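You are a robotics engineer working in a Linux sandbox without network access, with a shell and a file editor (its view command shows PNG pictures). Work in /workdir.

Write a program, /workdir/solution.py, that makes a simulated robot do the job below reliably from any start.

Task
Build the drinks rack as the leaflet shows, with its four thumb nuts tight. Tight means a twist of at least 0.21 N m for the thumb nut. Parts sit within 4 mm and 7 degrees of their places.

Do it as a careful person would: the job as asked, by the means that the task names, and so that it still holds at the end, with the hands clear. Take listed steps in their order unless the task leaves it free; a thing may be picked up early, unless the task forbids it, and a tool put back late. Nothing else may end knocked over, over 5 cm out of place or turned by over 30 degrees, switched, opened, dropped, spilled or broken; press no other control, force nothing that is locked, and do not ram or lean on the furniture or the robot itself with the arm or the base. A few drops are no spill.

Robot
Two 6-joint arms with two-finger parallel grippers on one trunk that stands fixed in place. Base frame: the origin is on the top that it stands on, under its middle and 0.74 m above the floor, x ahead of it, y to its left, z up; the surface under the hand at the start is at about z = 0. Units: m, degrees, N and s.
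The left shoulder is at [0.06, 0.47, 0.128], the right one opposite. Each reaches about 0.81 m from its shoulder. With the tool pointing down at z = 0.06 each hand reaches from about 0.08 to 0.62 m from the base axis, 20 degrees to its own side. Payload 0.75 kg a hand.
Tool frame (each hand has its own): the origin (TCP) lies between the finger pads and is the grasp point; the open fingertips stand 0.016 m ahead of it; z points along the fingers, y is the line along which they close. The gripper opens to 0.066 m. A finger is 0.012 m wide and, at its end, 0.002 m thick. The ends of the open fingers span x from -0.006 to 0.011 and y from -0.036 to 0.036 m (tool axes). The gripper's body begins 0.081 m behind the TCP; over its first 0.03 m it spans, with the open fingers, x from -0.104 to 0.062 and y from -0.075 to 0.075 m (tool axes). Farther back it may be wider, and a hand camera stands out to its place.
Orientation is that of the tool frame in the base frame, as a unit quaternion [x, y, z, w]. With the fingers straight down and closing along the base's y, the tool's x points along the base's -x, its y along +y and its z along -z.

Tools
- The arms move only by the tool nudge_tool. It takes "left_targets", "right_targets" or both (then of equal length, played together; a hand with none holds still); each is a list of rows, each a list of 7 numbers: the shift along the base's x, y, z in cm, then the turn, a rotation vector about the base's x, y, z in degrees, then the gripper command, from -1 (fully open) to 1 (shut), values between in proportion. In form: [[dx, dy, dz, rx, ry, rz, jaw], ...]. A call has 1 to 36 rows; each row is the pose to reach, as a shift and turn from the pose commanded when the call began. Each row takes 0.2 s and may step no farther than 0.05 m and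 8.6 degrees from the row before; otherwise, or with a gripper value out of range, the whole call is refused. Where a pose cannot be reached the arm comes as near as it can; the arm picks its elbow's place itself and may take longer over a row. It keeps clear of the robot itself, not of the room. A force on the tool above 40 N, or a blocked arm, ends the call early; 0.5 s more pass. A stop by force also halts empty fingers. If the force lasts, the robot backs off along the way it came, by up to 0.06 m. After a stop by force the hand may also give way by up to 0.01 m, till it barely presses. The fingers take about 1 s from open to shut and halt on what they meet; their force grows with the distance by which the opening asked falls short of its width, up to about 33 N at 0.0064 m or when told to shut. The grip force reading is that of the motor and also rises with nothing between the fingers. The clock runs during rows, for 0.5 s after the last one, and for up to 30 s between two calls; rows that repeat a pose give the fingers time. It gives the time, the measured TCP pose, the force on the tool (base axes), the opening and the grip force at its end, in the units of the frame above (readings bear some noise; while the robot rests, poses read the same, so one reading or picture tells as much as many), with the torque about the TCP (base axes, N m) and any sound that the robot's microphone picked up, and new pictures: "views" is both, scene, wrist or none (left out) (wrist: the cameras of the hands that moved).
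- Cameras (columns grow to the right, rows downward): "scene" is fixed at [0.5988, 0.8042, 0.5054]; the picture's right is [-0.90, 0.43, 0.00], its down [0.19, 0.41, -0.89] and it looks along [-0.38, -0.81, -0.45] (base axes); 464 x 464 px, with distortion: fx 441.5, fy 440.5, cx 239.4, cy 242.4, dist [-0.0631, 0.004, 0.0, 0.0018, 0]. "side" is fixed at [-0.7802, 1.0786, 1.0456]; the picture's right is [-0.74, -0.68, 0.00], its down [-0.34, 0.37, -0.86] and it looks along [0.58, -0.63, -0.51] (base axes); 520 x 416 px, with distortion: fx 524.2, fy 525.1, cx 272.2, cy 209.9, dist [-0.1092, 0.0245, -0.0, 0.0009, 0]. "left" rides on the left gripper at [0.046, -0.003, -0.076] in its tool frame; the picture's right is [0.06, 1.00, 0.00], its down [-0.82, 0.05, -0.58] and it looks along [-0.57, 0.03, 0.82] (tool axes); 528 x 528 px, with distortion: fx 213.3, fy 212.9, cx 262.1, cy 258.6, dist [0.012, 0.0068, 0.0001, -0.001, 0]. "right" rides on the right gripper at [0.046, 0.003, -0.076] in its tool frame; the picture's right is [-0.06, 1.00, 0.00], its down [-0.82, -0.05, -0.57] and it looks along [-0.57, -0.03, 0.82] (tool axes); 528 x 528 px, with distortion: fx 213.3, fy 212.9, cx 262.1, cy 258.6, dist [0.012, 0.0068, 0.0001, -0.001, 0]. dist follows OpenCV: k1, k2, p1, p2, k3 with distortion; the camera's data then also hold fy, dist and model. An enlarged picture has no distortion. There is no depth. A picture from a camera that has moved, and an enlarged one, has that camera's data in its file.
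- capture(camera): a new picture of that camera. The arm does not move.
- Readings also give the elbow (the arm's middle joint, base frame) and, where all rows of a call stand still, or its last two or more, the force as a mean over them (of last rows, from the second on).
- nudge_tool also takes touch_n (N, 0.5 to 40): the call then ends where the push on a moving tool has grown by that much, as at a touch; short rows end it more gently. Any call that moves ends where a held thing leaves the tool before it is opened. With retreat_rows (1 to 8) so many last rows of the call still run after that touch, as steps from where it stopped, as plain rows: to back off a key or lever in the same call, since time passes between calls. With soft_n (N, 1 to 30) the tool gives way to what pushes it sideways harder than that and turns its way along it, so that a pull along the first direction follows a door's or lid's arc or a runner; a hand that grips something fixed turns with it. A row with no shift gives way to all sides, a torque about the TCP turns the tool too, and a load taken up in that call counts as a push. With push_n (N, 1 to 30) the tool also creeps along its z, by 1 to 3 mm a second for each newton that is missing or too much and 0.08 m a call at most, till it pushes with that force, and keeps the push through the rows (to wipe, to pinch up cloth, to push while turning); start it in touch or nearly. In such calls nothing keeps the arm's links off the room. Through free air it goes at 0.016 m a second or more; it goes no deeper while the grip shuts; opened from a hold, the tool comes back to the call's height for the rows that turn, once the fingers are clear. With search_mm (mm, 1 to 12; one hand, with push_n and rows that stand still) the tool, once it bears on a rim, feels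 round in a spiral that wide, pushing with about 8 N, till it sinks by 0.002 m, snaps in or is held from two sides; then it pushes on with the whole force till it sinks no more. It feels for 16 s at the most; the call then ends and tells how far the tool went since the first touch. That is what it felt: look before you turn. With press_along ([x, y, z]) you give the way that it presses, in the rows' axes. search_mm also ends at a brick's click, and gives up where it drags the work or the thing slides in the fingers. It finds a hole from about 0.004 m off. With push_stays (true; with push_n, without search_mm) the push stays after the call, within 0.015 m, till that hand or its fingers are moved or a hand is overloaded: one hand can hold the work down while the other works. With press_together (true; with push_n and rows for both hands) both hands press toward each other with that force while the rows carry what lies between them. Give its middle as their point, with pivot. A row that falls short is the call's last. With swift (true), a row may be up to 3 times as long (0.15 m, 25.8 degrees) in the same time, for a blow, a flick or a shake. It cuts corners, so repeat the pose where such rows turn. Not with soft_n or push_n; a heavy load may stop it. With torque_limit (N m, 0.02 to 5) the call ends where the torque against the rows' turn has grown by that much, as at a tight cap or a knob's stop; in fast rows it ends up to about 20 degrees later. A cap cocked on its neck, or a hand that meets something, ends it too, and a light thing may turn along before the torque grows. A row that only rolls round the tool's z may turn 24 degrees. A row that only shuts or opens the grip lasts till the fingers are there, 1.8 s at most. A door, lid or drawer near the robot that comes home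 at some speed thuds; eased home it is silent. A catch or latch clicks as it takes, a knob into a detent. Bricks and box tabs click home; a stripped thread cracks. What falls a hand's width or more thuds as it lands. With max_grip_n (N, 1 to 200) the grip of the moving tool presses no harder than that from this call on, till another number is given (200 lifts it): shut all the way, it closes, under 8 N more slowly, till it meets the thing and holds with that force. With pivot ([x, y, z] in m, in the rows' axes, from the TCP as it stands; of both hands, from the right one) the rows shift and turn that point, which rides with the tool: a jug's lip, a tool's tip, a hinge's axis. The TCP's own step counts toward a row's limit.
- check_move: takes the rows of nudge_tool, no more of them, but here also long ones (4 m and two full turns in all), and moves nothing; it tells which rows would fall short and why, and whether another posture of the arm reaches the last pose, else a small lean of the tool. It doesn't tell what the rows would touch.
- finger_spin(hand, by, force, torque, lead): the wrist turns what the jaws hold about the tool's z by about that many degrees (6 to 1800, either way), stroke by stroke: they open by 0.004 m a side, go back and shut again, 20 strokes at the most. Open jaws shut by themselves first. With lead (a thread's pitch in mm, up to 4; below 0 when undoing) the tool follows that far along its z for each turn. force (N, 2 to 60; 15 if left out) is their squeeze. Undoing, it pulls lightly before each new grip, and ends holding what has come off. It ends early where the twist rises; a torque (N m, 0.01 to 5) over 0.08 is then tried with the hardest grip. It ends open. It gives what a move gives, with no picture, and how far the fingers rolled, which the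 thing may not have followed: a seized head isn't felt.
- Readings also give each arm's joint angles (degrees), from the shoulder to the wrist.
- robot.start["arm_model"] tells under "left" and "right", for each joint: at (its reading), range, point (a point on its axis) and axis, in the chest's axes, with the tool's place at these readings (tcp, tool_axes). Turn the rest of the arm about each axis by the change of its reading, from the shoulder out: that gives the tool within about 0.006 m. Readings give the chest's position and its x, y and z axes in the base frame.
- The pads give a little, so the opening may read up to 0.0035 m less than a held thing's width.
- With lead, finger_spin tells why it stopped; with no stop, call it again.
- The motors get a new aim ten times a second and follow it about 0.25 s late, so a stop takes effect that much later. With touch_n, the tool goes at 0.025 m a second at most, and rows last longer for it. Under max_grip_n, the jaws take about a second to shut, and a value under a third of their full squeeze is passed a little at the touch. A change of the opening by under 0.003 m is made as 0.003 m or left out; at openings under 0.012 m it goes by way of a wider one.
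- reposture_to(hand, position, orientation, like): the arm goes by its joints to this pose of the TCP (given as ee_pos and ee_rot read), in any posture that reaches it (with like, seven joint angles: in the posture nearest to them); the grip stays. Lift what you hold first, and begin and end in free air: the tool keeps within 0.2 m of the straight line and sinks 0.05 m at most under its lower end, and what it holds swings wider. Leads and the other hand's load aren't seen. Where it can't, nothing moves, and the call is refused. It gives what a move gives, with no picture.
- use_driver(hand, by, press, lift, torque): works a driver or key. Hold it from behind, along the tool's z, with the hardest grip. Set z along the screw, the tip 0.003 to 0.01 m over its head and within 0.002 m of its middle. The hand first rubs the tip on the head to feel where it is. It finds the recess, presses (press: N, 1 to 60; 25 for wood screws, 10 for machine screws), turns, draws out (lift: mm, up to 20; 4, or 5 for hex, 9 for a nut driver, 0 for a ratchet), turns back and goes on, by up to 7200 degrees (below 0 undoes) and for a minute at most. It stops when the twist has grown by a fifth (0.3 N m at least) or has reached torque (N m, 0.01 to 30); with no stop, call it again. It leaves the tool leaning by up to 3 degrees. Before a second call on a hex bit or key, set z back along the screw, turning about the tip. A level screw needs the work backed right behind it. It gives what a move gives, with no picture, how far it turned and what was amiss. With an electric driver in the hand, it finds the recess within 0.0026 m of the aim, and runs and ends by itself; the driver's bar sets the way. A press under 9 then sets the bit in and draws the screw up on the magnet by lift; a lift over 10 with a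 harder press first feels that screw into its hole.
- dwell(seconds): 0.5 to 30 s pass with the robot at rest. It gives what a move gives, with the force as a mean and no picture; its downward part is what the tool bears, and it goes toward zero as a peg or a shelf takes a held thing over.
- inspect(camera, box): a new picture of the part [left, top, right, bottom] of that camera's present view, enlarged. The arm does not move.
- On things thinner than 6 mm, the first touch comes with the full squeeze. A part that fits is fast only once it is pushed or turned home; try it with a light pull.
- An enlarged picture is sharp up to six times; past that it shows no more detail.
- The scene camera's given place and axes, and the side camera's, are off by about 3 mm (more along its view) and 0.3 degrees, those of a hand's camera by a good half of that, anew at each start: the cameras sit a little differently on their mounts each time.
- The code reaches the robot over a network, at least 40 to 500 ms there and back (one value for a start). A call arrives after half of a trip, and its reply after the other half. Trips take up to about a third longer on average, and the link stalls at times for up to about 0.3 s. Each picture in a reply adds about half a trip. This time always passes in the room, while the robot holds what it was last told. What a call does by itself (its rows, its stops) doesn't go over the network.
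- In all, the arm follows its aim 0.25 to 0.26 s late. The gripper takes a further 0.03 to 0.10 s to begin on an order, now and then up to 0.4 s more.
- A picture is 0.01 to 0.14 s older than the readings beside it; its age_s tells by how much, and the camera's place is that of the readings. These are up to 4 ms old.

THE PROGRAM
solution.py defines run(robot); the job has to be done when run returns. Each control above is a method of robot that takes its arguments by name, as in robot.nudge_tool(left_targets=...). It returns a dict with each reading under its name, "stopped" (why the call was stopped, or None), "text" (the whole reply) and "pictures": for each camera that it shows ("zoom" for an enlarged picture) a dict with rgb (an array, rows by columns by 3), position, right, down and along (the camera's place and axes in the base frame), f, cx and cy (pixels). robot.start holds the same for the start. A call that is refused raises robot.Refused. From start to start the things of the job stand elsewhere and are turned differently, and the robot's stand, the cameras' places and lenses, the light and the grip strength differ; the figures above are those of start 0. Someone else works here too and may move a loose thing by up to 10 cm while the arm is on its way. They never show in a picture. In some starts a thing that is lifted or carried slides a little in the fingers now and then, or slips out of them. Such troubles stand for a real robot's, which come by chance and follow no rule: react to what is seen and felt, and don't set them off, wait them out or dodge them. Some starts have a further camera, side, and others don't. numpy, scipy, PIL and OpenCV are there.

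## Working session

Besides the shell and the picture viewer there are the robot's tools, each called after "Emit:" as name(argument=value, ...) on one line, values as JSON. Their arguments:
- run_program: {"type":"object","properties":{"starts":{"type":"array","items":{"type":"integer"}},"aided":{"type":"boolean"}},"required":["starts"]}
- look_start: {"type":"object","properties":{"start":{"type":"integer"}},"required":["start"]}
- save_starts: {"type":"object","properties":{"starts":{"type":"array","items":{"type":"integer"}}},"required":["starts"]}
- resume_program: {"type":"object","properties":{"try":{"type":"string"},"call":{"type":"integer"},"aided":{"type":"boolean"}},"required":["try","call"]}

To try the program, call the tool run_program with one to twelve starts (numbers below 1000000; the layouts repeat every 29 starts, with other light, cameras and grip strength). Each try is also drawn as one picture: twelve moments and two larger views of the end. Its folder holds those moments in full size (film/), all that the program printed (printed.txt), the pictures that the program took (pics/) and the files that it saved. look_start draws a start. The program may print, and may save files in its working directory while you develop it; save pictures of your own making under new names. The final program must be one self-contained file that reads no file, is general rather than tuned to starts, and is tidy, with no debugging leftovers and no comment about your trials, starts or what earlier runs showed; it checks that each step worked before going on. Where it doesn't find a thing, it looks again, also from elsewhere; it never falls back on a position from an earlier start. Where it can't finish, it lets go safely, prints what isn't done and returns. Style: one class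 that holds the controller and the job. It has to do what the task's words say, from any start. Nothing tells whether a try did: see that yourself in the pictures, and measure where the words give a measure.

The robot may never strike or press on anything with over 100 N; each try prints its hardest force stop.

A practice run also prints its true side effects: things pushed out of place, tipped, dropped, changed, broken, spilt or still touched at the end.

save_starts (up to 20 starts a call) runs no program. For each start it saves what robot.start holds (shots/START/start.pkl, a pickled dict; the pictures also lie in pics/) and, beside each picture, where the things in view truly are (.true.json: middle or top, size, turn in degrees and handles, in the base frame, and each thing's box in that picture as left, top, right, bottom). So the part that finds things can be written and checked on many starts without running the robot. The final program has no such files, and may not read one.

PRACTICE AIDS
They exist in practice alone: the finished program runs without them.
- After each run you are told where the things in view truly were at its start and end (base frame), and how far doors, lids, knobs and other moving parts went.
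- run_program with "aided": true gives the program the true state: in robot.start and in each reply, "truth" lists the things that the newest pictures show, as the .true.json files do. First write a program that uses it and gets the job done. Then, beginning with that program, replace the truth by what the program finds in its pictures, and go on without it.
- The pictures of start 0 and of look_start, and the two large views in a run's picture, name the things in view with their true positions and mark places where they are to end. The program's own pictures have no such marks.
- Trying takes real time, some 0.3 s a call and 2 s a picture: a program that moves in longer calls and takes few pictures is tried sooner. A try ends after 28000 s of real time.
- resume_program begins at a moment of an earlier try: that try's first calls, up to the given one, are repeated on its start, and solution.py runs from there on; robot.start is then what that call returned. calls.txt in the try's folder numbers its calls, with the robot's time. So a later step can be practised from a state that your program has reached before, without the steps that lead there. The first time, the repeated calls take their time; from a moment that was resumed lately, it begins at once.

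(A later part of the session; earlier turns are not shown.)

```bash
cd /workdir && wc -l dev/*.py && grep -n "def " dev/skills.py dev/job.py && cat tmp/tail_nip.py
```

```text
    21 dev/arm.py
    26 dev/build.py
    19 dev/cal1.py
    14 dev/cal2.py
    19 dev/cal3.py
    45 dev/cal4.py
     9 dev/cal5.py
    37 dev/cm.py
   358 dev/core.py
    19 dev/deckway.py
    83 dev/devlog.py
    75 dev/dry.py
     4 dev/ed.py
    28 dev/explib.py
    18 dev/eyes.py
    22 dev/fake.py
    17 dev/fr.py
    21 dev/gauges.py
    43 dev/geo.py
     7 dev/geo2.py
     7 dev/geo3.py
   122 dev/geom.py
   207 dev/job.py
    18 dev/kin.py
    24 dev/lint.py
    33 dev/models.py
    15 dev/montage.py
    18 dev/nuts.py
    19 dev/ov.py
     6 dev/pics.py
   489 dev/plan.py
    43 dev/reach.py
    18 dev/replay.py
    32 dev/rs.py
    25 dev/rs2.py
   382 dev/search.py
   109 dev/shapes.py
   182 dev/sight.py
    76 dev/sim.py
   657 dev/skills.py
    15 dev/slides.py
    18 dev/stats.py
    18 dev/t1.py
    43 dev/t_.py
    13 dev/tab.py
    15 dev/tile.py
    26 dev/tp.py
   148 dev/vis.py
  3663 total
dev/skills.py:34:    def travel(self, arm, q, corners=None):
dev/skills.py:50:    def park(self, arm):
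dev/skills.py:55:    def glide(self, arm, T, step=.008, push=None, free=True):
dev/skills.py:64:    def miss(self, arm, T, point):
dev/skills.py:69:    def line_up(self, arm, T, back, point, within=.7 * MM, turned=.8 * DEG, short=np.inf):
dev/skills.py:80:    def set_fingers(self, arm, opening):
dev/skills.py:86:    def go_and_see(self, arm, targets, distance, tilts=(0, 20, 40), liking=lambda sight: 0):
dev/skills.py:104:    def watch(self, arm, thing, *more, earlier=()):
dev/skills.py:110:        def liking(sight):
dev/skills.py:116:    def nearest_arm(self, point):
dev/skills.py:119:    def seek(self, thing):
dev/skills.py:147:    def scan(self, arm):
dev/skills.py:155:    def hunt(self, thing, clues):
dev/skills.py:180:    def survey(self, wanted, thorough=False):
dev/skills.py:182:        def found():
dev/skills.py:206:    def letter_is_upright(self, view, tag):
dev/skills.py:216:    def orient(self, view, thing):
dev/skills.py:236:    def examine(self, thing):
dev/skills.py:252:    def gauge(self, arm, thing, view=None):
dev/skills.py:266:    def trace_post(self, arm, post):
dev/skills.py:281:    def surroundings(self, parent, slot):
dev/skills.py:289:    def take_aim(self, eye, arm, thing, parent, near):
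dev/skills.py:308:    def locate(self, arm, thing):
dev/skills.py:321:    def approach(self, arm, thing, grip):
dev/skills.py:331:    def move_aside(self, thing):
dev/skills.py:370:    def take(self, arm, thing, grip):
dev/skills.py:395:    def pick(self, arm, thing, grip):
dev/skills.py:404:    def hand_over(self, thing, plan):
dev/skills.py:421:    def let_go(self, arm):
dev/skills.py:426:    def lower(self, arm, thing):
dev/skills.py:434:    def end_on(self, arm, hover):
dev/skills.py:446:    def put(self, arm, thing, parent, slot):
dev/skills.py:452:        def tool(height):
dev/skills.py:455:        def miss():
dev/skills.py:458:        def short():
dev/skills.py:508:    def sits(thing, slot):
dev/skills.py:513:    def confirm(self, thing, eye=None):
dev/skills.py:538:    def nip(self, card, slot):
dev/skills.py:558:    def straighten(self, thing):
dev/skills.py:571:    def roll(self, arm, angle, step=6 * DEG, **options):
dev/skills.py:579:    def wrist_torque(self, arm):
dev/skills.py:582:    def grip_nut(self, arm, nut):
dev/skills.py:584:        def tool(height):
dev/skills.py:589:        def miss():
dev/skills.py:615:    def wrench(self, arm, nut):
dev/skills.py:641:    def tighten(self, arm, nut):
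dev/job.py:5:    def __init__(self, robot):
dev/job.py:19:    def write_steps(self):
dev/job.py:33:    def goals(self, step):
dev/job.py:37:    def spare(self, kinds):
dev/job.py:41:    def carry(self, thing, plan, parent):
dev/job.py:57:    def find(self, things):
dev/job.py:64:    def bring_forward(self):
dev/job.py:74:    def fetch(self, step):
dev/job.py:101:    def on_rack(self, thing):
dev/job.py:105:    def out_of_order(self, thing):
dev/job.py:109:    def clear_rack(self):
dev/job.py:122:    def check(self, parent):
dev/job.py:135:    def carry_out(self, step):
dev/job.py:158:    def recover(self):
dev/job.py:184:    def build(self):
def run(robot):
    s=X(Spy(robot)); s.save_fits=False
    def true(th):
        c=apply(s.where(th),middle_of(th)); tr=[t for t in s.robot.truth if th.kind in t['name']]
        return min(tr,key=lambda t:np.linalg.norm(np.array(t['centre'])-c))['tilt'] if tr else None
    def top(th): return round(apply(inverse(th.errand.slot)@th.T,th.shape.high*UP)[FACES[th.kind]]*1000,1)
    try:
        s.build()
        cards=[t for t in s.things if t.parent is s.deck and t.kind in('sign','divider')]
        for side in (1,-1):
            line=[]
            for c in cards:
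                s.say('TIPPING',c.kind,side); c.errand.nips=0
                try: s.nip(c,c.errand.slot@pose(axes=spin(1-FACES[c.kind],side*5.6*DEG)))
                except RuntimeError as e: print('tip',e)
                line.append((c.kind,true(c),float(top(c))))
            print('tipped',line); s.say('CHECKING')
            s.steps[-1].done=False; s.build()
            s.robot.inspect(camera='scene',box=[0,0,464,464])
            print('after',[(c.kind,true(c),float(top(c)),c.errand.nips) for c in cards])
    except Exception: s.say(traceback.format_exc()); print(traceback.format_exc()); s.save()
```

```bash
cd /workdir && cat dev/job.py
```

```text
from skills import *


class Job(Skills):
    def __init__(self, robot):
        self.wake_up(robot)
        self.furnish()
        self.base, self.deck, self.tray, self.leaflet = map(self.new_thing, ('base', 'deck', 'tray', 'leaflet'))
        for kind, places in (('divider', TRAY_DIVIDERS), ('post', TRAY_POSTS), ('sign', [(0, 0)])):
            for at in places:
                self.new_thing(kind, pose(np.r_[at, 8] * MM), doubts(.5, .1, .3, .5), self.tray)
        for kind in TAG_COLOURS + ('nut',) * 4:
            self.new_thing(kind)
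        self.deck_home = None
        self.write_steps()

    # ------------------------------------------------------------ the job

    def write_steps(self):
        base, deck = self.base, self.deck
        steps = ([(kind, base, (*at, FLOOR)) for kind, at in zip(TAG_COLOURS[:3], TAG_SLOTS)]
                 + [('divider', base, (*at, FLOOR)) for at in DIVIDER_SLOTS]
                 + [('post', base, (*at, FLOOR)) for at in CORNERS]
                 + [('check', base, (0, 0, 0)), ('deck', base, (0, 0, 153))]
                 + [('nut', deck, (*at, FLOOR + 6)) for at in CORNERS]
                 + [('second round', deck, (0, 0, 0)), ('sign', deck, (*SIGN_SLOT, FLOOR))]
                 + [('divider', deck, (*at, FLOOR)) for at in DIVIDER_SLOTS]
                 + [(kind, deck, (*at, FLOOR)) for kind, at in zip(TAG_COLOURS[3:], TAG_SLOTS)]
                 + [('check', deck, (0, 0, 0))])
        self.steps = [Record(kind=kind, parent=parent, slot=pose(np.array(at) * MM), thing=None, done=False, tries=0)
                      for kind, parent, at in steps]

    def goals(self, step):
        turns = TURNS.get(step.kind, 2)
        return [self.where(step.parent) @ step.slot @ pose(axes=spin(2, 2 * np.pi * k / turns)) for k in range(turns)]

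    def spare(self, kinds):
        return [thing for thing in self.everything
                if thing.kind in kinds and not any(thing is step.thing for step in self.steps)]

    def carry(self, thing, plan, parent):
        """Takes a thing to the planned place on parent, or on the table."""
        self.log('PLAN', thing.kind, plan.take.arm.name, plan.put.arm.name, 'tilt', plan.take.grip.tilt, round(plan.take.grip.width, 3), round(plan.cost, 1), parent is None, self.where(thing)[:3, 3] * 1000, plan.place[:3, 3] * 1000)
        thing.errand = Record(arm=plan.put.arm, grip=plan.put.grip, parent=parent, nips=0,
                              slot=inverse(self.where(parent)) @ plan.place)
        try:
            self.park(self.other(plan.take.arm))
            self.pick(plan.take.arm, thing, plan.take.grip)
            if plan.put.arm is not plan.take.arm:
                self.hand_over(thing, plan)
            self.put(plan.put.arm, thing, parent, thing.errand.slot)
            self.straighten(thing)
        except Exception:
            plan.put.grip.cost += .7
            raise

    def find(self, things):
        """Makes sure that it is known where the things are, and which way up."""
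        self.survey(things)
        for thing in things:
            if thing.fallen:
                self.examine(thing)

    def bring_forward(self):
        """Takes the small parts that the rack is going to hide to the table's front."""
        for thing in self.spare(SMALL):
            self.find([thing])
            x, y, _ = (inverse(self.base.T) @ self.where(thing))[:3, 3]
            if x > .05 and abs(y) < .2:
                plan = self.plan(thing, list(islice(self.halts(thing), 72)))
                if plan is not None:
                    self.carry(thing, plan, None)

    def fetch(self, step):
        """Takes a spare part to the step's place, or to a halt on its way there."""
        spare = self.spare([step.kind])
        self.find([step.parent] + spare)
        slots = [inverse(self.where(step.parent)) @ goal for goal in self.goals(step)]
        for thing in spare:
            if thing.parent is step.parent and any(self.sits(thing, slot) for slot in slots):
                thing.errand.slot = next(slot for slot in slots if self.sits(thing, slot))
                self.confirm(thing)
                step.thing = thing
                return
        for group in filter(None, ([thing for thing in spare if self.out_of_order(thing)], spare)):
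            plans = [(plan, thing) for thing in group if (plan := self.plan(thing, self.goals(step))) is not None]
            if plans:
                break
            if self.move_aside(group[self.random.integers(len(group))]):
                return
        else:
            for thing in filter(self.out_of_order, spare):
                if thing.last is not None:
                    self.distrust(thing)
            raise RuntimeError(f'the {name_of(step)} is out of reach')
        plan, thing = min(plans, key=lambda entry: entry[0].cost)
        self.carry(thing, plan, None if plan.halt else step.parent)
        if not plan.halt:
            step.thing = thing

    def on_rack(self, thing):
        """Whether a spare part lies on the rack, where it is in the way."""
        return (np.abs((inverse(self.base.T) @ self.where(thing))[:2, 3]) < self.base.shape.high[:2]).all()

    def out_of_order(self, thing):
        """Whether a spare part lies where or as it shouldn't, so that it is to be taken first."""
        return self.on_rack(thing) or thing.parent is None and (thing.kind not in SMALL or thing.T[2, 2] < .9)

    def clear_rack(self):
        """Takes the deck, if it has fallen among the lower parts, by way of the posts back to where it lay."""
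        deck = self.deck
        self.find([deck])
        if deck.parent is None and self.on_rack(deck):
            seats = self.goals(next(step for step in self.steps if step.kind == 'deck'))
            for goals, parent in ((seats, self.base), ([self.deck_home], None)):
                plan = self.plan(deck, goals)
                if plan is not None:
                    self.carry(deck, plan, None if plan.halt else parent)
        elif self.deck_home is None:
            self.deck_home = deck.T

    def check(self, parent):
        """Looks over the parts that stand on a plate, and takes up the step of any that has left its place again."""
        for step in self.steps:
            if step.parent is parent and step.done and step.thing is not None and step.kind not in ('deck', 'nut'):
                thing = step.thing
                self.believe(thing, thing.errand.slot, SEATED, parent)
                near = [arm for arm in self.arms if self.seen(arm, self.where(arm), thing) > .4
                        and np.linalg.norm((self.camera(arm) - self.where(thing))[:3, 3]) < .3]
                step.thing, step.done = None, False
                self.confirm(thing, near[0] if near else None)
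                step.thing, step.done = thing, True
                self.straighten(thing)

    def carry_out(self, step):
        if step.kind == 'check':
            self.clear_rack()
            if step.parent is self.deck or self.deck.parent is None:
                self.check(step.parent)
            step.done = True
            return
        if step.kind == 'second round':
            # Each nut pulls the deck down and so eases its neighbours: all are gone over once more.
            for earlier in self.steps:
                earlier.done &= earlier.kind != 'nut'
            step.done = True
            return
        if step.kind == 'post':
            self.bring_forward()
        if step.thing is None or step.thing.T is None:
            step.thing = None
            self.fetch(step)
        if step.thing is not None:
            if step.kind == 'nut':
                self.tighten(step.thing.errand.arm, step.thing)
            step.done = True

    def recover(self):
        """After a mishap: puts back what a hand holds, draws the hands back and doubts where the plates are."""
        for arm in self.arms:
            thing = self.held(arm)
            try:
                if thing is not None:
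                    self.put(arm, thing, *self.refuge(arm, thing))
            except Exception as trouble:
                self.log('TROUBLE in recovery', trouble)
                print(f'The {name_of(thing)} cannot be put back: {trouble}.')
            try:
                if self.held(arm) is not None:
                    self.lower(arm, thing)
                if self.clearance(arm, arm.q, self.obstacles(arm), arm.width) < .02 or arm.opening < .01:
                    self.let_go(arm)
            except Exception as trouble:
                self.log('TROUBLE in recovery', trouble)
                print(f'The {arm.name} hand cannot draw back: {trouble}.')
                arm.lost = True
        for thing in (self.base, self.tray):
            if thing.T is not None:
                self.loosen(thing, doubts(2, 0, 0, 1))
        for step in self.steps:
            if step.kind == 'check' and self.deck.fallen:
                step.done = False

    def build(self):
        """Goes through the leaflet's steps in order, trying each again until it has worked."""
        surveyed = False
        while (step := next((step for step in self.steps if not step.done), None)) and step.tries < 14:
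            step.tries += 1
            try:
                if not surveyed:
                    surveyed = True
                    self.survey(self.everything, thorough=True)
                self.carry_out(step)
            except Exception as trouble:
                self.log('TROUBLE', trouble)
                print(f'Trying again: {trouble}.')
                self.recover()
            if step.done:
                self.caution = 0
                self.log('step')
        for arm in self.arms:
            try:
                self.park(arm)
            except Exception as trouble:
                print(f'The {arm.name} hand stays where it is: {trouble}.')
        left = [f'{name_of(step)} on the {step.parent.kind}' for step in self.steps if not step.done]
        print('Not done: ' + ', '.join(left) + '.' if left else 'The rack is built.')
```

```bash
cd /workdir && sed -n 1,320p dev/skills.py
```

```text
from search import *
U = np.array([1000] * 3 + [1 / DEG] * 3)

# ---------------------------------------------------------------- figures for looking and handling

# Doubt on a part's pose between the pads, and what is added to it because the part may slide there.
GRIPPED = np.array([1 * MM, .35 * MM, 1.3 * MM, .6 * DEG, 1.7 * DEG, .9 * DEG])
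SLIDING = np.array([3 * MM, .1 * MM, 4 * MM, .15 * DEG, 5 * DEG, .15 * DEG])
SEATED = doubts(1, 1, 1.5, 1.5)
# Tool poses from which the left hand (and, mirrored, the right) looks over the table: place, yaw and tilt.
LOOKOUTS = (((.34, .38, .32), 0, 0), ((.29, .14, .30), -30, 5), ((.36, .12, .26), -90, 10), ((.20, .10, .30), -70, 0),
            ((.24, .24, .30), -160, -5), ((.22, .28, .32), 0, -10), ((.44, .30, .27), -10, 5), ((.34, .44, .30), 70, 0))
# Where (mm, in its own axes) the tool may stand before a grip, in the order of liking.
STAND_OFFS = ((-15, 0, -70), (0, 0, -70), (15, 0, -60), (0, 0, -45), (0, 0, -30), (0, 25, -70), (0, -25, -70),
              (-35, 0, -70), (35, 0, -70), (0, 0, -110))
SIGHT = spin(1, -12 * DEG)[:, 2]
# Flat parts show badly to the hand that holds them, so the other hand looks at their face: its axis.
FACES = dict(divider=1, sign=0, deck=2, **{colour: 0 for colour in TAG_COLOURS})
# Poses that look much the same as the true one: half turns (axis, height of their centre in mm) and shifts.
ALIKE = {kind: [twist(np.r_[0, 0, 0, np.pi * np.eye(3)[axis]], height * MM * UP) for axis, height in turns]
         for kind, turns in dict(nut=[(0, 10)], post=[(0, 70), (0, 80), (0, 90)], deck=[(2, 0)], divider=[(0, 25)],
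                                 sign=[(0, 30), (1, 30), (2, 0)], **{c: [(0, 15)] for c in TAG_COLOURS}).items()}
ALIKE['post'] += [pose(.02 * UP), pose(-.02 * UP)]
# Thumb nuts: the fingers' span round one, how far the pads are off the wrist's axis, a turn that passes a lobe,
# the height of one that bears on the deck, its thread's pitch, the wrist's sweep in a stroke, the twist (N m) that
# is asked for, and the rise in the wrist's torque that is aimed at.
NUT_SPAN, OFF_AXIS, LOBE = NUT_WIDTH + .02, 2.5 * MM, 29 * DEG
NUT_SEAT, PITCH, SWEEP, ASKED, TIGHT = (FLOOR - 1.2) * MM, 1 * MM, 290 * DEG, .21, .4


class Skills(Search):
    # ------------------------------------------------------------ guided moves

    def travel(self, arm, q, corners=None):
        """Takes the arm to the posture q through free air, by the given corners or by a way that it finds."""
        if arm.lost or arm.aim is None:
            with suppress(self.robot.Refused):
                self.reposture(arm, arm.q)
        if corners is None and q is not None:
            corners = self.route(arm, q)
        if corners is None:
            raise RuntimeError('there is no clear way')
        path, step = [arm.q], .04 if self.held(arm) is None else .028
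        for corner in corners:
            path += self.between(path[-1], corner, step)
        if (not self.follow(arm, path[1:-1] + [q + share * (path[-2] - q) for share in (.4, .12, 0)])
                and np.linalg.norm((q - arm.q) * JOINT_REACH) > .025):
            raise RuntimeError('the arm was stopped on its way')

    def park(self, arm):
        q = self.posture(arm, pose(arm.shoulder + (.24, -.03 * np.sign(arm.shoulder[1]), .19), pointing(0, 0)))
        if np.abs(q - arm.q).max() > .1:
            self.travel(arm, q)

    def glide(self, arm, T, step=.008, push=None, free=True):
        """Takes the tool straight to T, or leaned as little as it takes to get there."""
        T = self.eased(arm, T)
        path = None if T is None else self.line(arm, self.where(arm), T, step)
        if path is None:
            raise RuntimeError('a place is out of reach')
        if not self.follow(arm, path, push, free) and free and push is None:
            raise RuntimeError('the hand was stopped on its way')

    def miss(self, arm, T, point):
        """How far a point (in the tool's frame) and the tool's axes are from where they are with the tool at T."""
        now = self.where(arm)
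        return np.r_[apply(now, point) - apply(T, point), turn_of(now @ inverse(T))]

    def line_up(self, arm, T, back, point, within=.7 * MM, turned=.8 * DEG, short=np.inf):
        """Nears T from the side of back in short steps, so that no joint turns round, until it ends in line."""
        for attempt in range(3):
            for distance in (.015, .010, .005, 0)[attempt == 0:]:
                self.glide(arm, pose(distance * back) @ T)
            miss = self.miss(arm, self.eased(arm, T), point)
            self.log('  lined up', miss * U)
            if (np.linalg.norm(np.cross(miss[:3], back)) < within and np.linalg.norm(miss[3:]) < turned
                    and abs(miss[:3] @ back) < short):
                return

    def set_fingers(self, arm, opening):
        arm.opening = float(np.clip(opening, 0, FULL_OPEN))
        self.play(arm, [self.resting_aim(arm) if arm.rest is None else arm.rest] * 6)

    # ------------------------------------------------------------ looking

    def go_and_see(self, arm, targets, distance, tilts=(0, 20, 40), liking=lambda sight: 0):
        """Takes a free hand to where its camera sees some things or points best, from a direction that is liked."""
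        centre = np.mean([(t if isinstance(t, np.ndarray) else self.corners(t)).mean(0) for t in targets], 0)
        room, choices = self.obstacles(arm), []
        for yaw, tilt, away in product(range(0, 360, 20), tilts, distance * np.array([1, 1.3, 1.65, 2.1])):
            axes = pointing(yaw * DEG, tilt * DEG)
            T = pose(centre - axes @ (away * SIGHT + arm.mount[:3, 3]), axes)
            q = self.posture(arm, T, 3 * DEG)
            if q is not None and self.clearance(arm, q, room, FULL_OPEN) > .03:
                sight = np.mean([self.seen(arm, T, target) for target in targets]) + liking(axes @ SIGHT)
                choices.append((1.3 * sight - away - .3 * (away > 2 * distance) - .02 * np.abs(q - arm.q).sum(), q))
        for _, q in sorted(choices, key=lambda choice: -choice[0])[:3]:
            arm.opening = FULL_OPEN
            if (corners := self.route(arm, q, [.022])) is not None:
                self.travel(arm, q, corners)
                return True
        return False

    def watch(self, arm, thing, *more, earlier=()):
        """Takes a free hand to where it sees a thing from the side: before its face, or else unlike earlier cameras."""
        corners = self.corners(thing)
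        face = self.where(thing)[:3, FACES[thing.kind]] if thing.kind in FACES else np.zeros(3)
        used = [unit(corners.mean(0) - camera[:3, 3]) for camera in earlier]

        def liking(sight):
            facing = sight @ face if thing.kind == 'sign' else abs(sight @ face)
            return (.2 if used else .8) * facing - 3 * sum(max(sight @ way - .75, 0) for way in used)

        return self.go_and_see(arm, [thing, *more], .12 + .45 * np.ptp(corners, axis=0).max(), (12, 25, 38, 50), liking)

    def nearest_arm(self, point):
        return self.left if point[1] > 0 else self.right

    def seek(self, thing):
        """Looks for a lost thing in or on the place that it was bound for, and round where it came down."""
        errand, last = thing.errand, thing.last[:3, 3]
        arm = self.nearest_arm(last)
        if (thing.fallen and errand is not None and errand.parent is not None
                and np.hypot(*((self.where(errand.parent) @ errand.slot)[:3, 3] - last)[:2]) < .05):
            axis, angle = (0, 13) if thing.kind in TAG_COLOURS else (0, 4) if thing.kind == 'sign' else (1, 8)
            more = [(-1, 0)] if thing.kind == 'nut' else [(1, 2), (1, -2)] * (thing.kind in TAG_COLOURS)
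            guesses = [raised(errand.slot, share * DEPTH[thing.kind]) @ pose(axes=spin(axis, tilt * angle * DEG))
                       for share, tilt in [(1, 0), (0, 0), (.5, 1), (.5, -1), *more]]
            for eye in (arm, self.other(arm)):
                self.believe(thing, guesses[0], doubts(4, 2.5, 3, 3), errand.parent)
                self.park(self.other(eye))
                if self.watch(eye, thing):
                    if self.measure(self.photograph(eye, self.corners(thing), .04), thing, guesses[1:], least=.65):
                        self.log('check', thing)
                        return
            thing.T = thing.parent = None
        radius, steep, views = .09, .3, ((arm, self.floor(last), .25), (arm, 0, .34))
        if thing is self.deck:
            radius, steep, views = .17, .8, ((arm, 0, .4), (self.other(arm), 0, .4))
        for eye, level, distance in views:
            ring = np.array([(*last[:2], level) + spin(2, a) @ (radius, 0, .01) for a in np.arange(8) * np.pi / 4])
            if thing.T is None:
                self.park(self.other(eye))
                if self.go_and_see(eye, [ring], distance, liking=lambda sight: -steep * sight[2]):
                    self.scan(eye)

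    def scan(self, arm):
        """Looks round from where the hand is, and follows up any sign of a fallen part."""
        view = self.look_round(arm)
        fallen = {thing.kind: thing for thing in self.everything if thing.T is None and thing.fallen}
        for thing, clue in [(thing, self.clues(view, thing)) for thing in fallen.values()]:
            if not self.hunt(thing, [clue]):
                thing.T = None

    def hunt(self, thing, clues):
        """Adds pictures from other sides until they agree on a fallen part's pose and its edges show there."""
        eye, fewest = None, 160 if thing.kind == 'post' else 40
        while True:
            T, score = self.tumbled_guess(thing, clues)
            marked = self.marked_poses(clues[-1]) if thing.kind == 'post' and score < .1 else []
            T, *guesses = marked + [T] + [T @ S for S in ALIKE[thing.kind]]
            self.believe(thing, T, doubts(4, 8, 8, 5) if marked else doubts(3, 3, 5, 5))
            if eye is not None and self.in_the_open(thing):
                view = self.photograph(eye, self.corners(thing), .025)
                if self.measure(view, thing, guesses, least=.65, count=fewest):
                    self.log('FOUND', thing.kind, apply(thing.T, middle_of(thing)) * 1000, thing.T[:3, 2])
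                    self.log('check', thing)
                    return True
            if score < .025 and not marked or len(clues) > 3:
                return False
            eye = self.nearest_arm(T[:3, 3] * (-1 if len(clues) == 3 and abs(T[1, 3]) < .2 else 1))
            self.park(self.other(eye))
            if not self.watch(eye, thing, earlier=[clue.camera for clue in clues]):
                return False
            view, thing.T = self.photograph(eye, self.corners(thing), .07), None
            for plate in (self.base, self.tray):
                self.measure(view, plate, count=100)
            clues.append(self.clues(view, thing))

    def survey(self, wanted, thorough=False):
        """Looks from one place after another, until the wanted things are known."""
        def found():
            return all(self.known(thing) for thing in wanted)

        for thing in wanted:
            if thing.T is None and thing.last is not None:
                self.seek(thing)
        for jitter, arm in product((0, 1), self.arms):
            side = np.sign(arm.shoulder[1])
            for thing in wanted:
                thing.fallen |= bool(jitter) and thing.T is None and thing.last is not None
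            for k, (place, yaw, tilt) in enumerate(LOOKOUTS):
                if found() and not (thorough and not jitter and k < 5):
                    break
                x, y, z, turned = jitter * self.random.uniform((-.07, -.07, 0, -50), (.07, .07, .05, 50))
                axes = pointing((side * yaw + turned) * DEG, tilt * DEG)
                q = self.posture(arm, pose(np.multiply(place, (1, side, 1)) + (x, y, z), axes))
                self.park(self.other(arm))
                if q is not None and self.clearance(arm, q, self.obstacles(arm), FULL_OPEN) > .015:
                    arm.opening = FULL_OPEN
                    self.travel(arm, q)
                    self.scan(arm)
        if not found():
            raise RuntimeError('not found: ' + ', '.join(name_of(t) for t in wanted if not self.known(t)))

    def letter_is_upright(self, view, tag):
        """Whether the letter, which is printed toward a tag's top, shows at the believed end."""
        T = inverse(self.camera(view.arm)) @ self.where(tag)
        y, z = np.meshgrid(np.arange(-12, 12, .25), np.arange(4, 26.1, .25))
        points = apply(T, np.dstack([0 * y - 5.8 * np.sign(T[:3, 3] @ T[:3, 0]), y, z]) * MM)
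        pixels = project(view, points).astype(np.float32)
        pale = cv2.remap(view.image.min(2) / view.image.max(2), pixels[..., 0], pixels[..., 1], cv2.INTER_LINEAR)
        self.log('  letter', z[pale >= (np.median(pale) + pale.max()) / 2].mean() - z.mean())
        return z[pale >= (np.median(pale) + pale.max()) / 2].mean() > z.mean()

    def orient(self, view, thing):
        """Chooses among the poses that look alike. True if the believed one was wrong."""
        believed = thing.T
        if thing.kind in TAG_COLOURS:
            merits = [self.letter_is_upright(view, thing), .5]
        elif thing.kind == 'divider':
            merits = [self.where(thing)[2, 2], 0]
        else:
            merits = []
            for thing.T in [believed] + [believed @ S for S in ALIKE[thing.kind]]:
                fit = self.compare(view, thing)
                merits.append(fit.count * (fit.score - .5) + 3 * (thing.T is believed))
        self.log('  merits', np.array(merits, float))
        thing.T = believed
        if np.argmax(merits):
            turned = believed @ ALIKE[thing.kind][np.argmax(merits) - 1]
            self.believe(thing, turned, doubts(1.5, 1.5, 2, 2), thing.parent)
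            self.measure(view, thing, least=.45)
        return np.argmax(merits) > 0

    def examine(self, thing):
        """Takes another look at a fallen part, and tells which way round it lies."""
        if thing.parent is None:
            eye = self.nearest_arm(self.where(thing)[:3, 3])
            self.park(self.other(eye))
            self.watch(eye, thing)
            self.loosen(thing, doubts(1.5, 1.5, 2, 2))
            view = self.photograph(eye, self.corners(thing))
            if not self.measure(view, thing, least=.5):
                self.distrust(thing)
                raise RuntimeError(f'the {name_of(thing)} is not where it seemed to be')
            self.orient(view, thing)
            self.log('EXAMINED', thing.kind, apply(thing.T, middle_of(thing)) * 1000, thing.T[:3, 2])
            self.log('check', thing)
        thing.fallen = False

    def gauge(self, arm, thing, view=None):
        """Measures how a thing sits in the fingers, where it may have slid down. False if it doesn't show."""
        if view is None:
            view = self.photograph(arm, self.corners(thing), .02)
        self.loosen(thing, SLIDING, pose(PAD))
        down = -self.where(arm)[2, :3] * [1, 0, 1]
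        lengths = dict(nut=(.006,), deck=(.007,)).get(thing.kind, (.007, .014, .021, .028))
        if thing is self.deck:
            self.loosen(thing, doubts(0, 0, .5, .5), pose(PAD))
        shown = self.measure(view, thing, [pose(down * length) @ thing.T for length in lengths], enough=.8)
        self.log('check', thing)
        self.log('  in hand', untwist(thing.T @ arm.grip.T, PAD) * U)
        return shown

    def trace_post(self, arm, post):
        """Has the other hand look at a held post that shows badly: it may have slid far in the fingers, or swung."""
        eye, before, astray = self.other(arm), post.T, post.astray
        if self.watch(eye, post):
            self.track(self.photograph(eye), self.base)
            guesses = [twist(np.r_[0, 0, 0, 0, swing * DEG, 0], PAD) @ before @ pose(-length * MM * UP)
                       for swing in sorted(range(-60, 61, 12), key=abs) for length in range(-20, 71, 10)]
            view = self.photograph(eye, self.corners(post), .06)
            astray &= not self.measure(view, post, guesses, least=.65, count=100, enough=.88)
            self.log('  TRACED', astray, untwist(post.T @ arm.grip.T, PAD) * U)
        if astray:
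            raise RuntimeError('the post does not show in the fingers')
        if np.linalg.norm(turn_of(post.T @ inverse(before))) > 10 * DEG:
            raise RuntimeError('the post has swung in the fingers')

    def surroundings(self, parent, slot):
        """Points round a place on the rack."""
        if np.abs(slot[:2, 3]).max() < MM:
            return apply(self.where(parent), np.array([(*at, z) for at in CORNERS for z in (46, 90, 130)]) * MM)
        ticks = (-.05, 0, .05)
        return apply(self.where(parent), np.clip(slot[:3, 3] + list(product(ticks, ticks, (.008,))),
                                                 parent.shape.low, parent.shape.high))

    def take_aim(self, eye, arm, thing, parent, near):
        """Measures a held thing and the part of the rack that it goes into."""
        if parent is not None and thing is not self.deck:
            self.track(self.photograph(arm, near, .03), parent)
        if eye is arm:
            if not self.gauge(arm, thing) and thing.kind == 'post' and parent is not None:
                self.trace_post(arm, thing)
            return
        view = self.photograph(eye, np.r_[near, self.corners(thing)], .02)
        self.track(view, parent)
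        for post in self.things:
            if thing is self.deck and post.kind == 'post':
                self.measure(view, post)
        self.gauge(arm, thing, view)
        self.measure(self.photograph(arm, self.corners(thing), .02), thing)
        self.log('  in hand 2', untwist(thing.T @ arm.grip.T, PAD) * U)

    # ------------------------------------------------------------ handling

    def locate(self, arm, thing):
        """Measures a thing that is about to be taken; drops it from what is known if it isn't there."""
        leaning = np.abs(self.where(thing)[2, :3]).max() < .99
        self.loosen(thing, doubts(2.5, 1.5, 4, 4) if leaning else
                    doubts(2.5, .2, .3, 4) if thing.parent is None else doubts(.4, .1, .3, .3))
        view = self.photograph(arm, self.corners(thing), .03)
        if thing.parent is not None:
            self.track(view, thing.parent)
        if not self.measure(view, thing, least=.45 if leaning else .5):
            self.lose(thing, fallen=self.where(thing)[2, 2] < .99 or self.where(thing)[2, 3] > .006)
            raise RuntimeError(f'the {name_of(thing)} is not where it was')
        self.log('check', thing)
```

```bash
cd /workdir && sed -n 320,660p dev/skills.py
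```

```text
    def approach(self, arm, thing, grip):
        """A clear posture short of a grip, from which the thing is looked at."""
        T, room, best = self.where(thing) @ grip.T, self.obstacles(arm, both=False), (-np.inf, None)
        for back in STAND_OFFS:
            above = self.eased(arm, T @ pose(np.array(back) * MM))
            if above is not None and best[0] < 4 * MM:
                q = self.posture(arm, above)
                best = max(best, (self.clearance(arm, q, room, FULL_OPEN), q), key=lambda entry: entry[0])
        return best[1]

    def move_aside(self, thing):
        """Takes a part for which there is no plan to a free spot, held in whatever way it can be, if any."""
        pinch = self.pinch(thing)
        if pinch is None:
            return False
        arm, grip = pinch.arm, pinch.grip
        self.log('PINCH', thing.kind, arm.name, grip.tilt, round(grip.width, 3), round(pinch.cost, 1), pinch.place[:3, 3], apply(grip.T, PAD) * 1000, pinch.opening)
        self.park(self.other(arm))
        arm.opening, arm.grip = FULL_OPEN, grip
        self.travel(arm, self.approach(arm, thing, grip))
        self.locate(arm, thing)
        arm.opening = pinch.opening
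        self.glide(arm, self.where(thing) @ grip.T @ pose((0, 0, -.04)), free=False)
        self.locate(arm, thing)
        here = self.where(thing)
        T = here @ grip.T
        self.line_up(arm, T @ pose((0, 0, -.018)), -T[:3, 2], PAD, within=1.2 * MM, turned=1.5 * DEG)
        for back in (.008, 0):
            self.glide(arm, T @ pose((0, 0, -back)), .004, free=False)
        self.log('  before', self.miss(arm, T, PAD) * U)
        self.set_fingers(arm, 0)
        self.log('  pinched', arm.width, self.miss(arm, T, PAD) * U)
        grip.width = max(arm.width + MM, 5 * MM)
        if not self.holds(arm):
            raise RuntimeError(f'the fingers missed the {name_of(thing)}')
        to_tool, here = inverse(self.where(arm)), here @ grip.settling
        self.believe(thing, to_tool @ here, doubts(2, .5, 1, 10), arm, to_tool @ pose(here[:3, 3]))
        thing.origin, thing.errand = (None, here), None
        self.glide(arm, raised(self.where(arm) @ pose((0, 0, -.02)), .02), free=False)
        T = pinch.place @ inverse(thing.T)
        self.travel(arm, self.posture(arm, self.eased(arm, raised(T, .04))))
        # Held by an end, the part may droop; the table levels it again.
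        for height in (.012, MM):
            self.glide(arm, raised(T, height), .005, free=False)
        self.believe(thing, pinch.place, SEATED)
        self.let_go(arm)
        self.confirm(thing)
        return True

    def take(self, arm, thing, grip):
        """Closes the fingers on a thing, which may be in the other hand. Gives the tool's pose."""
        arm.opening, arm.grip = FULL_OPEN, grip
        self.travel(arm, self.approach(arm, thing, grip))
        if thing.parent is self.other(arm):
            self.measure(self.photograph(arm, self.corners(thing), .03), thing, least=.7)
            T, arm.opening = self.where(thing) @ grip.T, min(grip.width + .018, FULL_OPEN)
        else:
            self.locate(arm, thing)
            T = self.where(thing) @ grip.T
            arm.opening = self.fits(arm, T, grip, self.obstacles(arm, [thing], both=False)) or grip.width + .01
        self.glide(arm, T @ pose((0, 0, -.028)))
        if thing.parent is None:
            self.locate(arm, thing)
            T = self.where(thing) @ grip.T
        self.line_up(arm, T @ pose((0, 0, -.006)), -T[:3, 2], PAD, within=1.2 * MM, turned=1.5 * DEG)
        self.glide(arm, T, free=False)
        self.set_fingers(arm, 0)
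        self.log('  gripped', arm.width, arm.squeeze, self.miss(arm, T, PAD) * U)
        if not self.holds(arm):
            raise RuntimeError(f'the fingers missed the {name_of(thing)}')
        off = untwist(inverse(self.where(arm)) @ T, PAD) * [1, 0, 1, 0, 1, 0]
        self.believe(thing, twist(off, PAD) @ inverse(grip.T), GRIPPED, arm, pose(PAD))
        return T

    def pick(self, arm, thing, grip):
        parent = thing.parent
        T = self.take(arm, thing, grip)
        thing.origin = parent, inverse(self.where(parent)) @ T @ inverse(grip.T)
        self.glide(arm, raised(T, DEPTH[thing.kind]), .006, free=False)
        self.glide(arm, raised(T, DEPTH[thing.kind] + .025), .012, free=False)
        if thing.kind not in ('divider', 'sign'):
            self.gauge(arm, thing)

    def hand_over(self, thing, plan):
        """Passes a held thing to the other hand, which takes it by its usual grip."""
        giver, taker = plan.take.arm, plan.put.arm
        self.travel(giver, self.posture(giver, plan.meeting @ plan.take.grip.T))
        self.gauge(giver, thing)
        if self.watch(taker, thing):
            view = self.photograph(taker, self.corners(thing), .03)
            self.gauge(giver, thing, view)
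            believed = thing.T
            if thing.kind in ('sign', 'post', 'nut') and self.orient(view, thing):
                thing.origin = thing.origin[0], thing.origin[1] @ inverse(believed) @ thing.T
                raise RuntimeError(f'the {name_of(thing)} is the other way round')
        self.take(taker, thing, plan.put.grip)
        thing.origin = thing.errand.parent, thing.errand.slot
        self.let_go(giver)
        self.park(giver)

    def let_go(self, arm):
        self.set_fingers(arm, max(arm.opening, arm.width + .013))
        self.glide(arm, self.where(arm) @ pose((0, 0, -.03)), free=False)
        self.glide(arm, self.where(arm) @ pose((0, 0, -.035)), .015, free=False)

    def lower(self, arm, thing):
        """Takes a held thing that has nowhere to go straight down to what lies below, to be left there."""
        room, load = self.obstacles(arm), self.load(arm)
        postures = (self.posture(arm, raised(self.where(arm), -depth)) for depth in np.arange(.004, .5, .004))
        path = takewhile(lambda q: q is not None and self.clearance(arm, q, room, arm.width, load) > -MM, postures)
        self.follow(arm, [arm.q, *path], free=False)
        self.lose(thing, fallen=True)

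    def end_on(self, arm, hover):
        """A way that brings the deck lengthwise over the posts, where a fall would leave it face up; or None."""
        along = self.base.T[:3, 1]
        offset = along @ (self.where(arm) - hover)[:3, 3]
        path = self.line(arm, pose(np.sign(offset) * .35 * along) @ hover, hover, .045) if abs(offset) > .2 else None
        room, load = self.obstacles(arm), self.load(arm)
        if path is None or any(self.clearance(arm, q, room, arm.width, load) < .006 for q in path):
            return None
        corners = self.route(arm, path[0])
        self.log('END ON', corners is not None)
        return corners and corners + path[1:]

    def put(self, arm, thing, parent, slot):
        """Sets a held thing into its slot on parent, or down on the table, and lets go of it."""
        depth, eye, drift = DEPTH[thing.kind], arm, np.zeros(3)
        near = None if parent is None else self.surroundings(parent, slot)
        fine = (.4 * MM, .2 * DEG) if thing is self.deck else (.7 * MM, 1 * DEG)

        def tool(height):
            return pose(drift + height * UP) @ self.where(parent) @ slot @ inverse(thing.T)

        def miss():
            return self.miss(arm, tool(0), thing.T[:3, 3])

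        def short():
            feet = np.c_[CORNERS, [FLOOR] * 4] * MM if thing is self.deck else np.zeros((1, 3))
            return max(self.miss(arm, tool(0), point)[2] for point in apply(thing.T, feet))

        hover = self.eased(arm, tool(depth + .028))
        if hover is None:
            raise RuntimeError('a place is out of reach')
        corners = self.end_on(arm, hover) if thing is self.deck and parent is not None else None
        self.travel(arm, self.posture(arm, hover), corners)
        for attempt in range(8 if thing.kind == 'nut' else 5):
            if eye is arm and parent is not None and (thing.kind in FACES or attempt == 2):
                if self.watch(self.other(arm), thing, near):
                    eye = self.other(arm)
            if attempt in (2, 4) and parent is not None:
                self.loosen(self.base, doubts(2, 0, 0, .5))
                self.track(self.photograph(eye), parent)
            self.take_aim(eye, arm, thing, parent, near)
            if eye is not arm:
                self.glide(arm, tool(depth + .018))
                self.take_aim(eye, arm, thing, parent, near)
            if (apply(tool(0), BODY_BALLS[:, :3])[:, 2] < BODY_BALLS[:, 3]).any():
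                raise RuntimeError(f'the {name_of(thing)} has turned in the fingers')
            if parent is not None:
                self.line_up(arm, tool(depth + .004), UP, thing.T[:3, 3], *fine)
            for push in (None, -5 * UP):
                self.glide(arm, tool(max(depth - .007, 0)), .004, free=False, push=push)
                self.log('  entered', miss() * U, self.reply[arm.name + '_ft_force'])
                if miss()[2] < depth - .003:
                    self.glide(arm, tool(0), .005, push=-4 * UP)
                    self.log('  seated', miss() * U, self.reply[arm.name + '_ft_force'])
                    break
            self.take_aim(eye, arm, thing, parent, near)
            self.log('  short', miss() * U)
            tipped = thing.kind == 'nut' and parent is not None and np.linalg.norm(miss()[3:5]) > 5 * DEG
            if short() < (.009 if thing is self.deck else .003) and not tipped:
                break
            if thing.kind == 'nut':
                drift = spin(2, attempt * 144 * DEG)[0] * (1.5 if attempt < 5 else .7) * MM
            else:
                drift = np.clip(drift + miss()[:3], -1.5 * MM, 1.5 * MM) * [1, 1, 0] * (attempt % 2 == 0)
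            self.glide(arm, raised(self.where(arm), .03) if tipped else tool(depth + .028), free=False)
            if tipped:
                raise RuntimeError('the nut has tipped in the fingers')
        else:
            raise RuntimeError(f'the {name_of(thing)} does not go in')
        self.believe(thing, slot, SEATED, parent)
        self.let_go(arm)
        self.confirm(thing, None if eye is arm and thing.kind in FACES else eye)

    @staticmethod
    def sits(thing, slot):
        off = untwist(inverse(slot) @ thing.T, middle_of(thing))
        return (max(np.hypot(*off[:2]), off[2]) < 3.2 * MM
                and np.linalg.norm(off[3:5] if thing.kind == 'nut' else off[3:]) < 6 * DEG)

    def confirm(self, thing, eye=None):
        """Makes sure that a thing sits where it is believed to; looks from elsewhere before it says otherwise."""
        parent, slot, seen = thing.parent, thing.T, None
        nearest = self.nearest_arm(self.where(thing)[:3, 3])
        for attempt, eye in list(enumerate((eye, nearest, self.other(nearest))))[eye is None:]:
            self.believe(thing, slot, SEATED, parent)
            if attempt:
                self.park(self.other(eye))
                if not self.watch(eye, thing):
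                    continue
            view = self.photograph(eye, self.corners(thing), .03)
            if parent is not None:
                self.track(view, parent)
            if self.measure(view, thing, [raised(slot, .005)] * (thing.kind in FACES)):
                seen = thing.T
                self.log('check', thing)
                self.log('  placed', untwist(inverse(slot) @ thing.T, middle_of(thing)) * U)
                if parent is None or self.sits(thing, slot):
                    return
        if seen is None:
            self.lose(thing, fallen=True)
        else:
            self.believe(thing, seen, SEATED, parent)
        raise RuntimeError(f'the {name_of(thing)} does not sit in its place')

    def nip(self, card, slot):
        """Shuts the fingers for a moment on a card's top edge where that belongs, if there is room for the hand."""
        arm, grip, parent = card.errand.arm, card.errand.grip, card.parent
        tool = slot @ raised(grip.T, card.shape.high[2] - .006 - apply(grip.T, PAD)[2])
        postures = [self.posture(arm, self.where(parent) @ tool @ pose((0, 0, -back))) for back in (0, .03)]
        room, opening = self.obstacles(arm, [card], both=False), grip.width + .022
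        if all(q is not None and self.clearance(arm, q, room, opening) > 0 for q in postures):
            self.log('NIP', card.kind, arm.name, grip.tilt)
            self.park(self.other(arm))
            arm.opening = opening
            self.travel(arm, postures[1])
            self.track(self.photograph(arm, self.surroundings(parent, slot), .03), parent)
            T = self.where(parent) @ tool
            self.line_up(arm, T, -T[:3, 2], PAD)
            self.set_fingers(arm, 0)
            self.log('  nipped', arm.width, self.miss(arm, T, PAD) * U)
            self.let_go(arm)
            self.believe(card, slot, SEATED, parent)
            self.confirm(card)

    def straighten(self, thing):
        """Rights a divider or the sign if it has tipped against the wall of its slot."""
        errand = thing.errand
        while thing.kind in ('divider', 'sign') and thing.parent is not None and errand.nips < 4:
            top = apply(inverse(errand.slot) @ thing.T, thing.shape.high * UP)
            self.log('  TOP', thing.kind, top * 1000)
            if abs(top[FACES[thing.kind]]) < 2 * MM:
                return
            errand.nips += 1
            self.nip(thing, errand.slot)

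    # ------------------------------------------------------------ nuts

    def roll(self, arm, angle, step=6 * DEG, **options):
        """Turns the wrist until it reads angle, nodding so that a gripped nut stays in place. False if stopped."""
        aim, nod = arm.rest if arm.aim is None else arm.aim, OFF_AXIS / HAND * (arm.opening == 0)
        arm.rest = np.r_[arm.rest[:5], angle]
        angles = np.linspace(arm.q[5], angle, int(abs(angle - arm.q[5]) / step) + 2)[1:]
        aims = [np.r_[aim[:4], aim[4] + nod * (np.cos(aim[5]) - np.cos(a)), a] for a in angles]
        return self.play(arm, aims, **options)

    def wrist_torque(self, arm):
        return -self.where(arm)[:3, 2] @ self.reply[arm.name + '_ft_torque']

    def grip_nut(self, arm, nut):
        """Takes hold of a nut on its stud, with the wrist turned back. False if it didn't show there."""
        def tool(height):
            foot = self.where(nut)[:3, 3] + max(NUT_SEAT + 2 * MM - nut.T[2, 3], 0) * UP
            axes = pointing(np.arctan2(*(foot - arm.shoulder)[1::-1]), 0) @ spin(2, -SWEEP / 2)
            return pose(foot + (height + .0125) * UP - axes @ (OFF_AXIS, 0, PAD[2]), axes)

        def miss():
            return self.miss(arm, tool(0), PAD)[:3]

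        arm.opening = NUT_SPAN
        if np.linalg.norm(miss()) > .03:
            self.travel(arm, self.posture(arm, self.eased(arm, tool(.04))))
            self.glide(arm, tool(.015))
        else:
            if miss()[2] < -2 * MM:
                self.glide(arm, raised(self.where(arm), .015), free=False)
            self.roll(arm, -SWEEP / 2, 16 * DEG)
        self.loosen(self.base, doubts(.8, 0, 0, .2))
        self.loosen(nut, doubts(.3, .4, .5, 0))
        if not self.measure(self.photograph(arm, self.corners(nut), .02), nut, least=.45):
            self.let_go(arm)
            self.confirm(nut, arm)
            return False
        highest = 4 * MM if nut.T[2, 3] > NUT_SEAT + MM else 2.5 * MM
        if np.hypot(*miss()[:2]) > 1.5 * MM or not -2.5 * MM < miss()[2] < highest:
            self.line_up(arm, tool(0), UP, PAD, 1.2 * MM, 2 * DEG, 1.8 * MM)
        self.set_fingers(arm, 0)
        if nut.T[2, 3] > NUT_SEAT + 4.5 * MM:
            self.glide(arm, raised(self.where(arm), -1.5 * MM), push=-4 * UP)
        self.log('  SCREW height', round(nut.T[2, 3] * 1000 - FLOOR, 2), 'miss', self.miss(arm, tool(0), PAD) * U, arm.width, arm.squeeze)
        return True

    def wrench(self, arm, nut):
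        """One stroke on a gripped nut; gives the highest twist that it bore over two steps running.

        Near the deck the wrist goes in small steps, as its torque is only read well at rest. The stroke ends at the
        aim, or where the twist falls off because the fingers have slid over one of the nut's lobes."""
        slack = (nut.T[2, 3] - NUT_SEAT - .6 * MM) / PITCH * 2 * np.pi
        start, width, twists, most = arm.q[5], arm.width, [0], 0
        while arm.q[5] < SWEEP / 2 - 5 * DEG and self.holds(arm) and arm.width > width - MM:
            free = min(start + slack, SWEEP / 2)
            loose = twists[-1] < .07 and most < .18 and (slack > 0 or arm.q[5] > start + LOBE)
            if loose and len(twists) > 1 and free > arm.q[5] + 20 * DEG:
                if not self.roll(arm, free, torque_limit=.1):
                    slack = 0
                    continue
                arm.idle.append(self.wrist_torque(arm))
            else:
                self.roll(arm, arm.q[5] + (12 if loose else 4) * DEG)
            twists.append(self.wrist_torque(arm) - np.median(arm.idle))
            most = max(most, np.mean(twists[-2:]))
            self.log('    twist', round((arm.q[5] - start) / DEG), round(twists[-1], 3), arm.width, np.round(self.reply[arm.name + '_ft_force'], 0), round(np.median(arm.idle), 3))
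            if most > TIGHT or most > max(.18, np.mean(twists[-2:]) + .06) and arm.q[5] > start + LOBE:
                break
        nut.T = raised(nut.T, -PITCH * (arm.q[5] - start) / (2 * np.pi))
        self.set_fingers(arm, NUT_SPAN)
        return most

    def tighten(self, arm, nut):
        """Runs a nut down its stud and pulls it tight: to the aim, or several times as hard as the fingers can."""
        self.park(self.other(arm))
        if np.linalg.norm((self.where(arm) - self.where(nut))[:3, 3]) > .1:
            if self.go_and_see(arm, [nut], .16, (0, 20)):
                self.track(self.photograph(arm), self.deck)
        twists = []
        for _ in range(20):
            if self.grip_nut(arm, nut):
                twists.append(self.wrench(arm, nut))
                surplus = sum(max(most - ASKED, 0) for most in twists)
                if surplus > TIGHT - ASKED and nut.T[2, 3] < NUT_SEAT + 1.5 * MM:
                    self.loosen(self.base, doubts(1.5, 0, 0, .6))
                    self.let_go(arm)
                    print(f'A thumb nut is tight: it bears {max(twists):.2f} N m.')
                    return
        raise RuntimeError('a nut does not get tight')
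```

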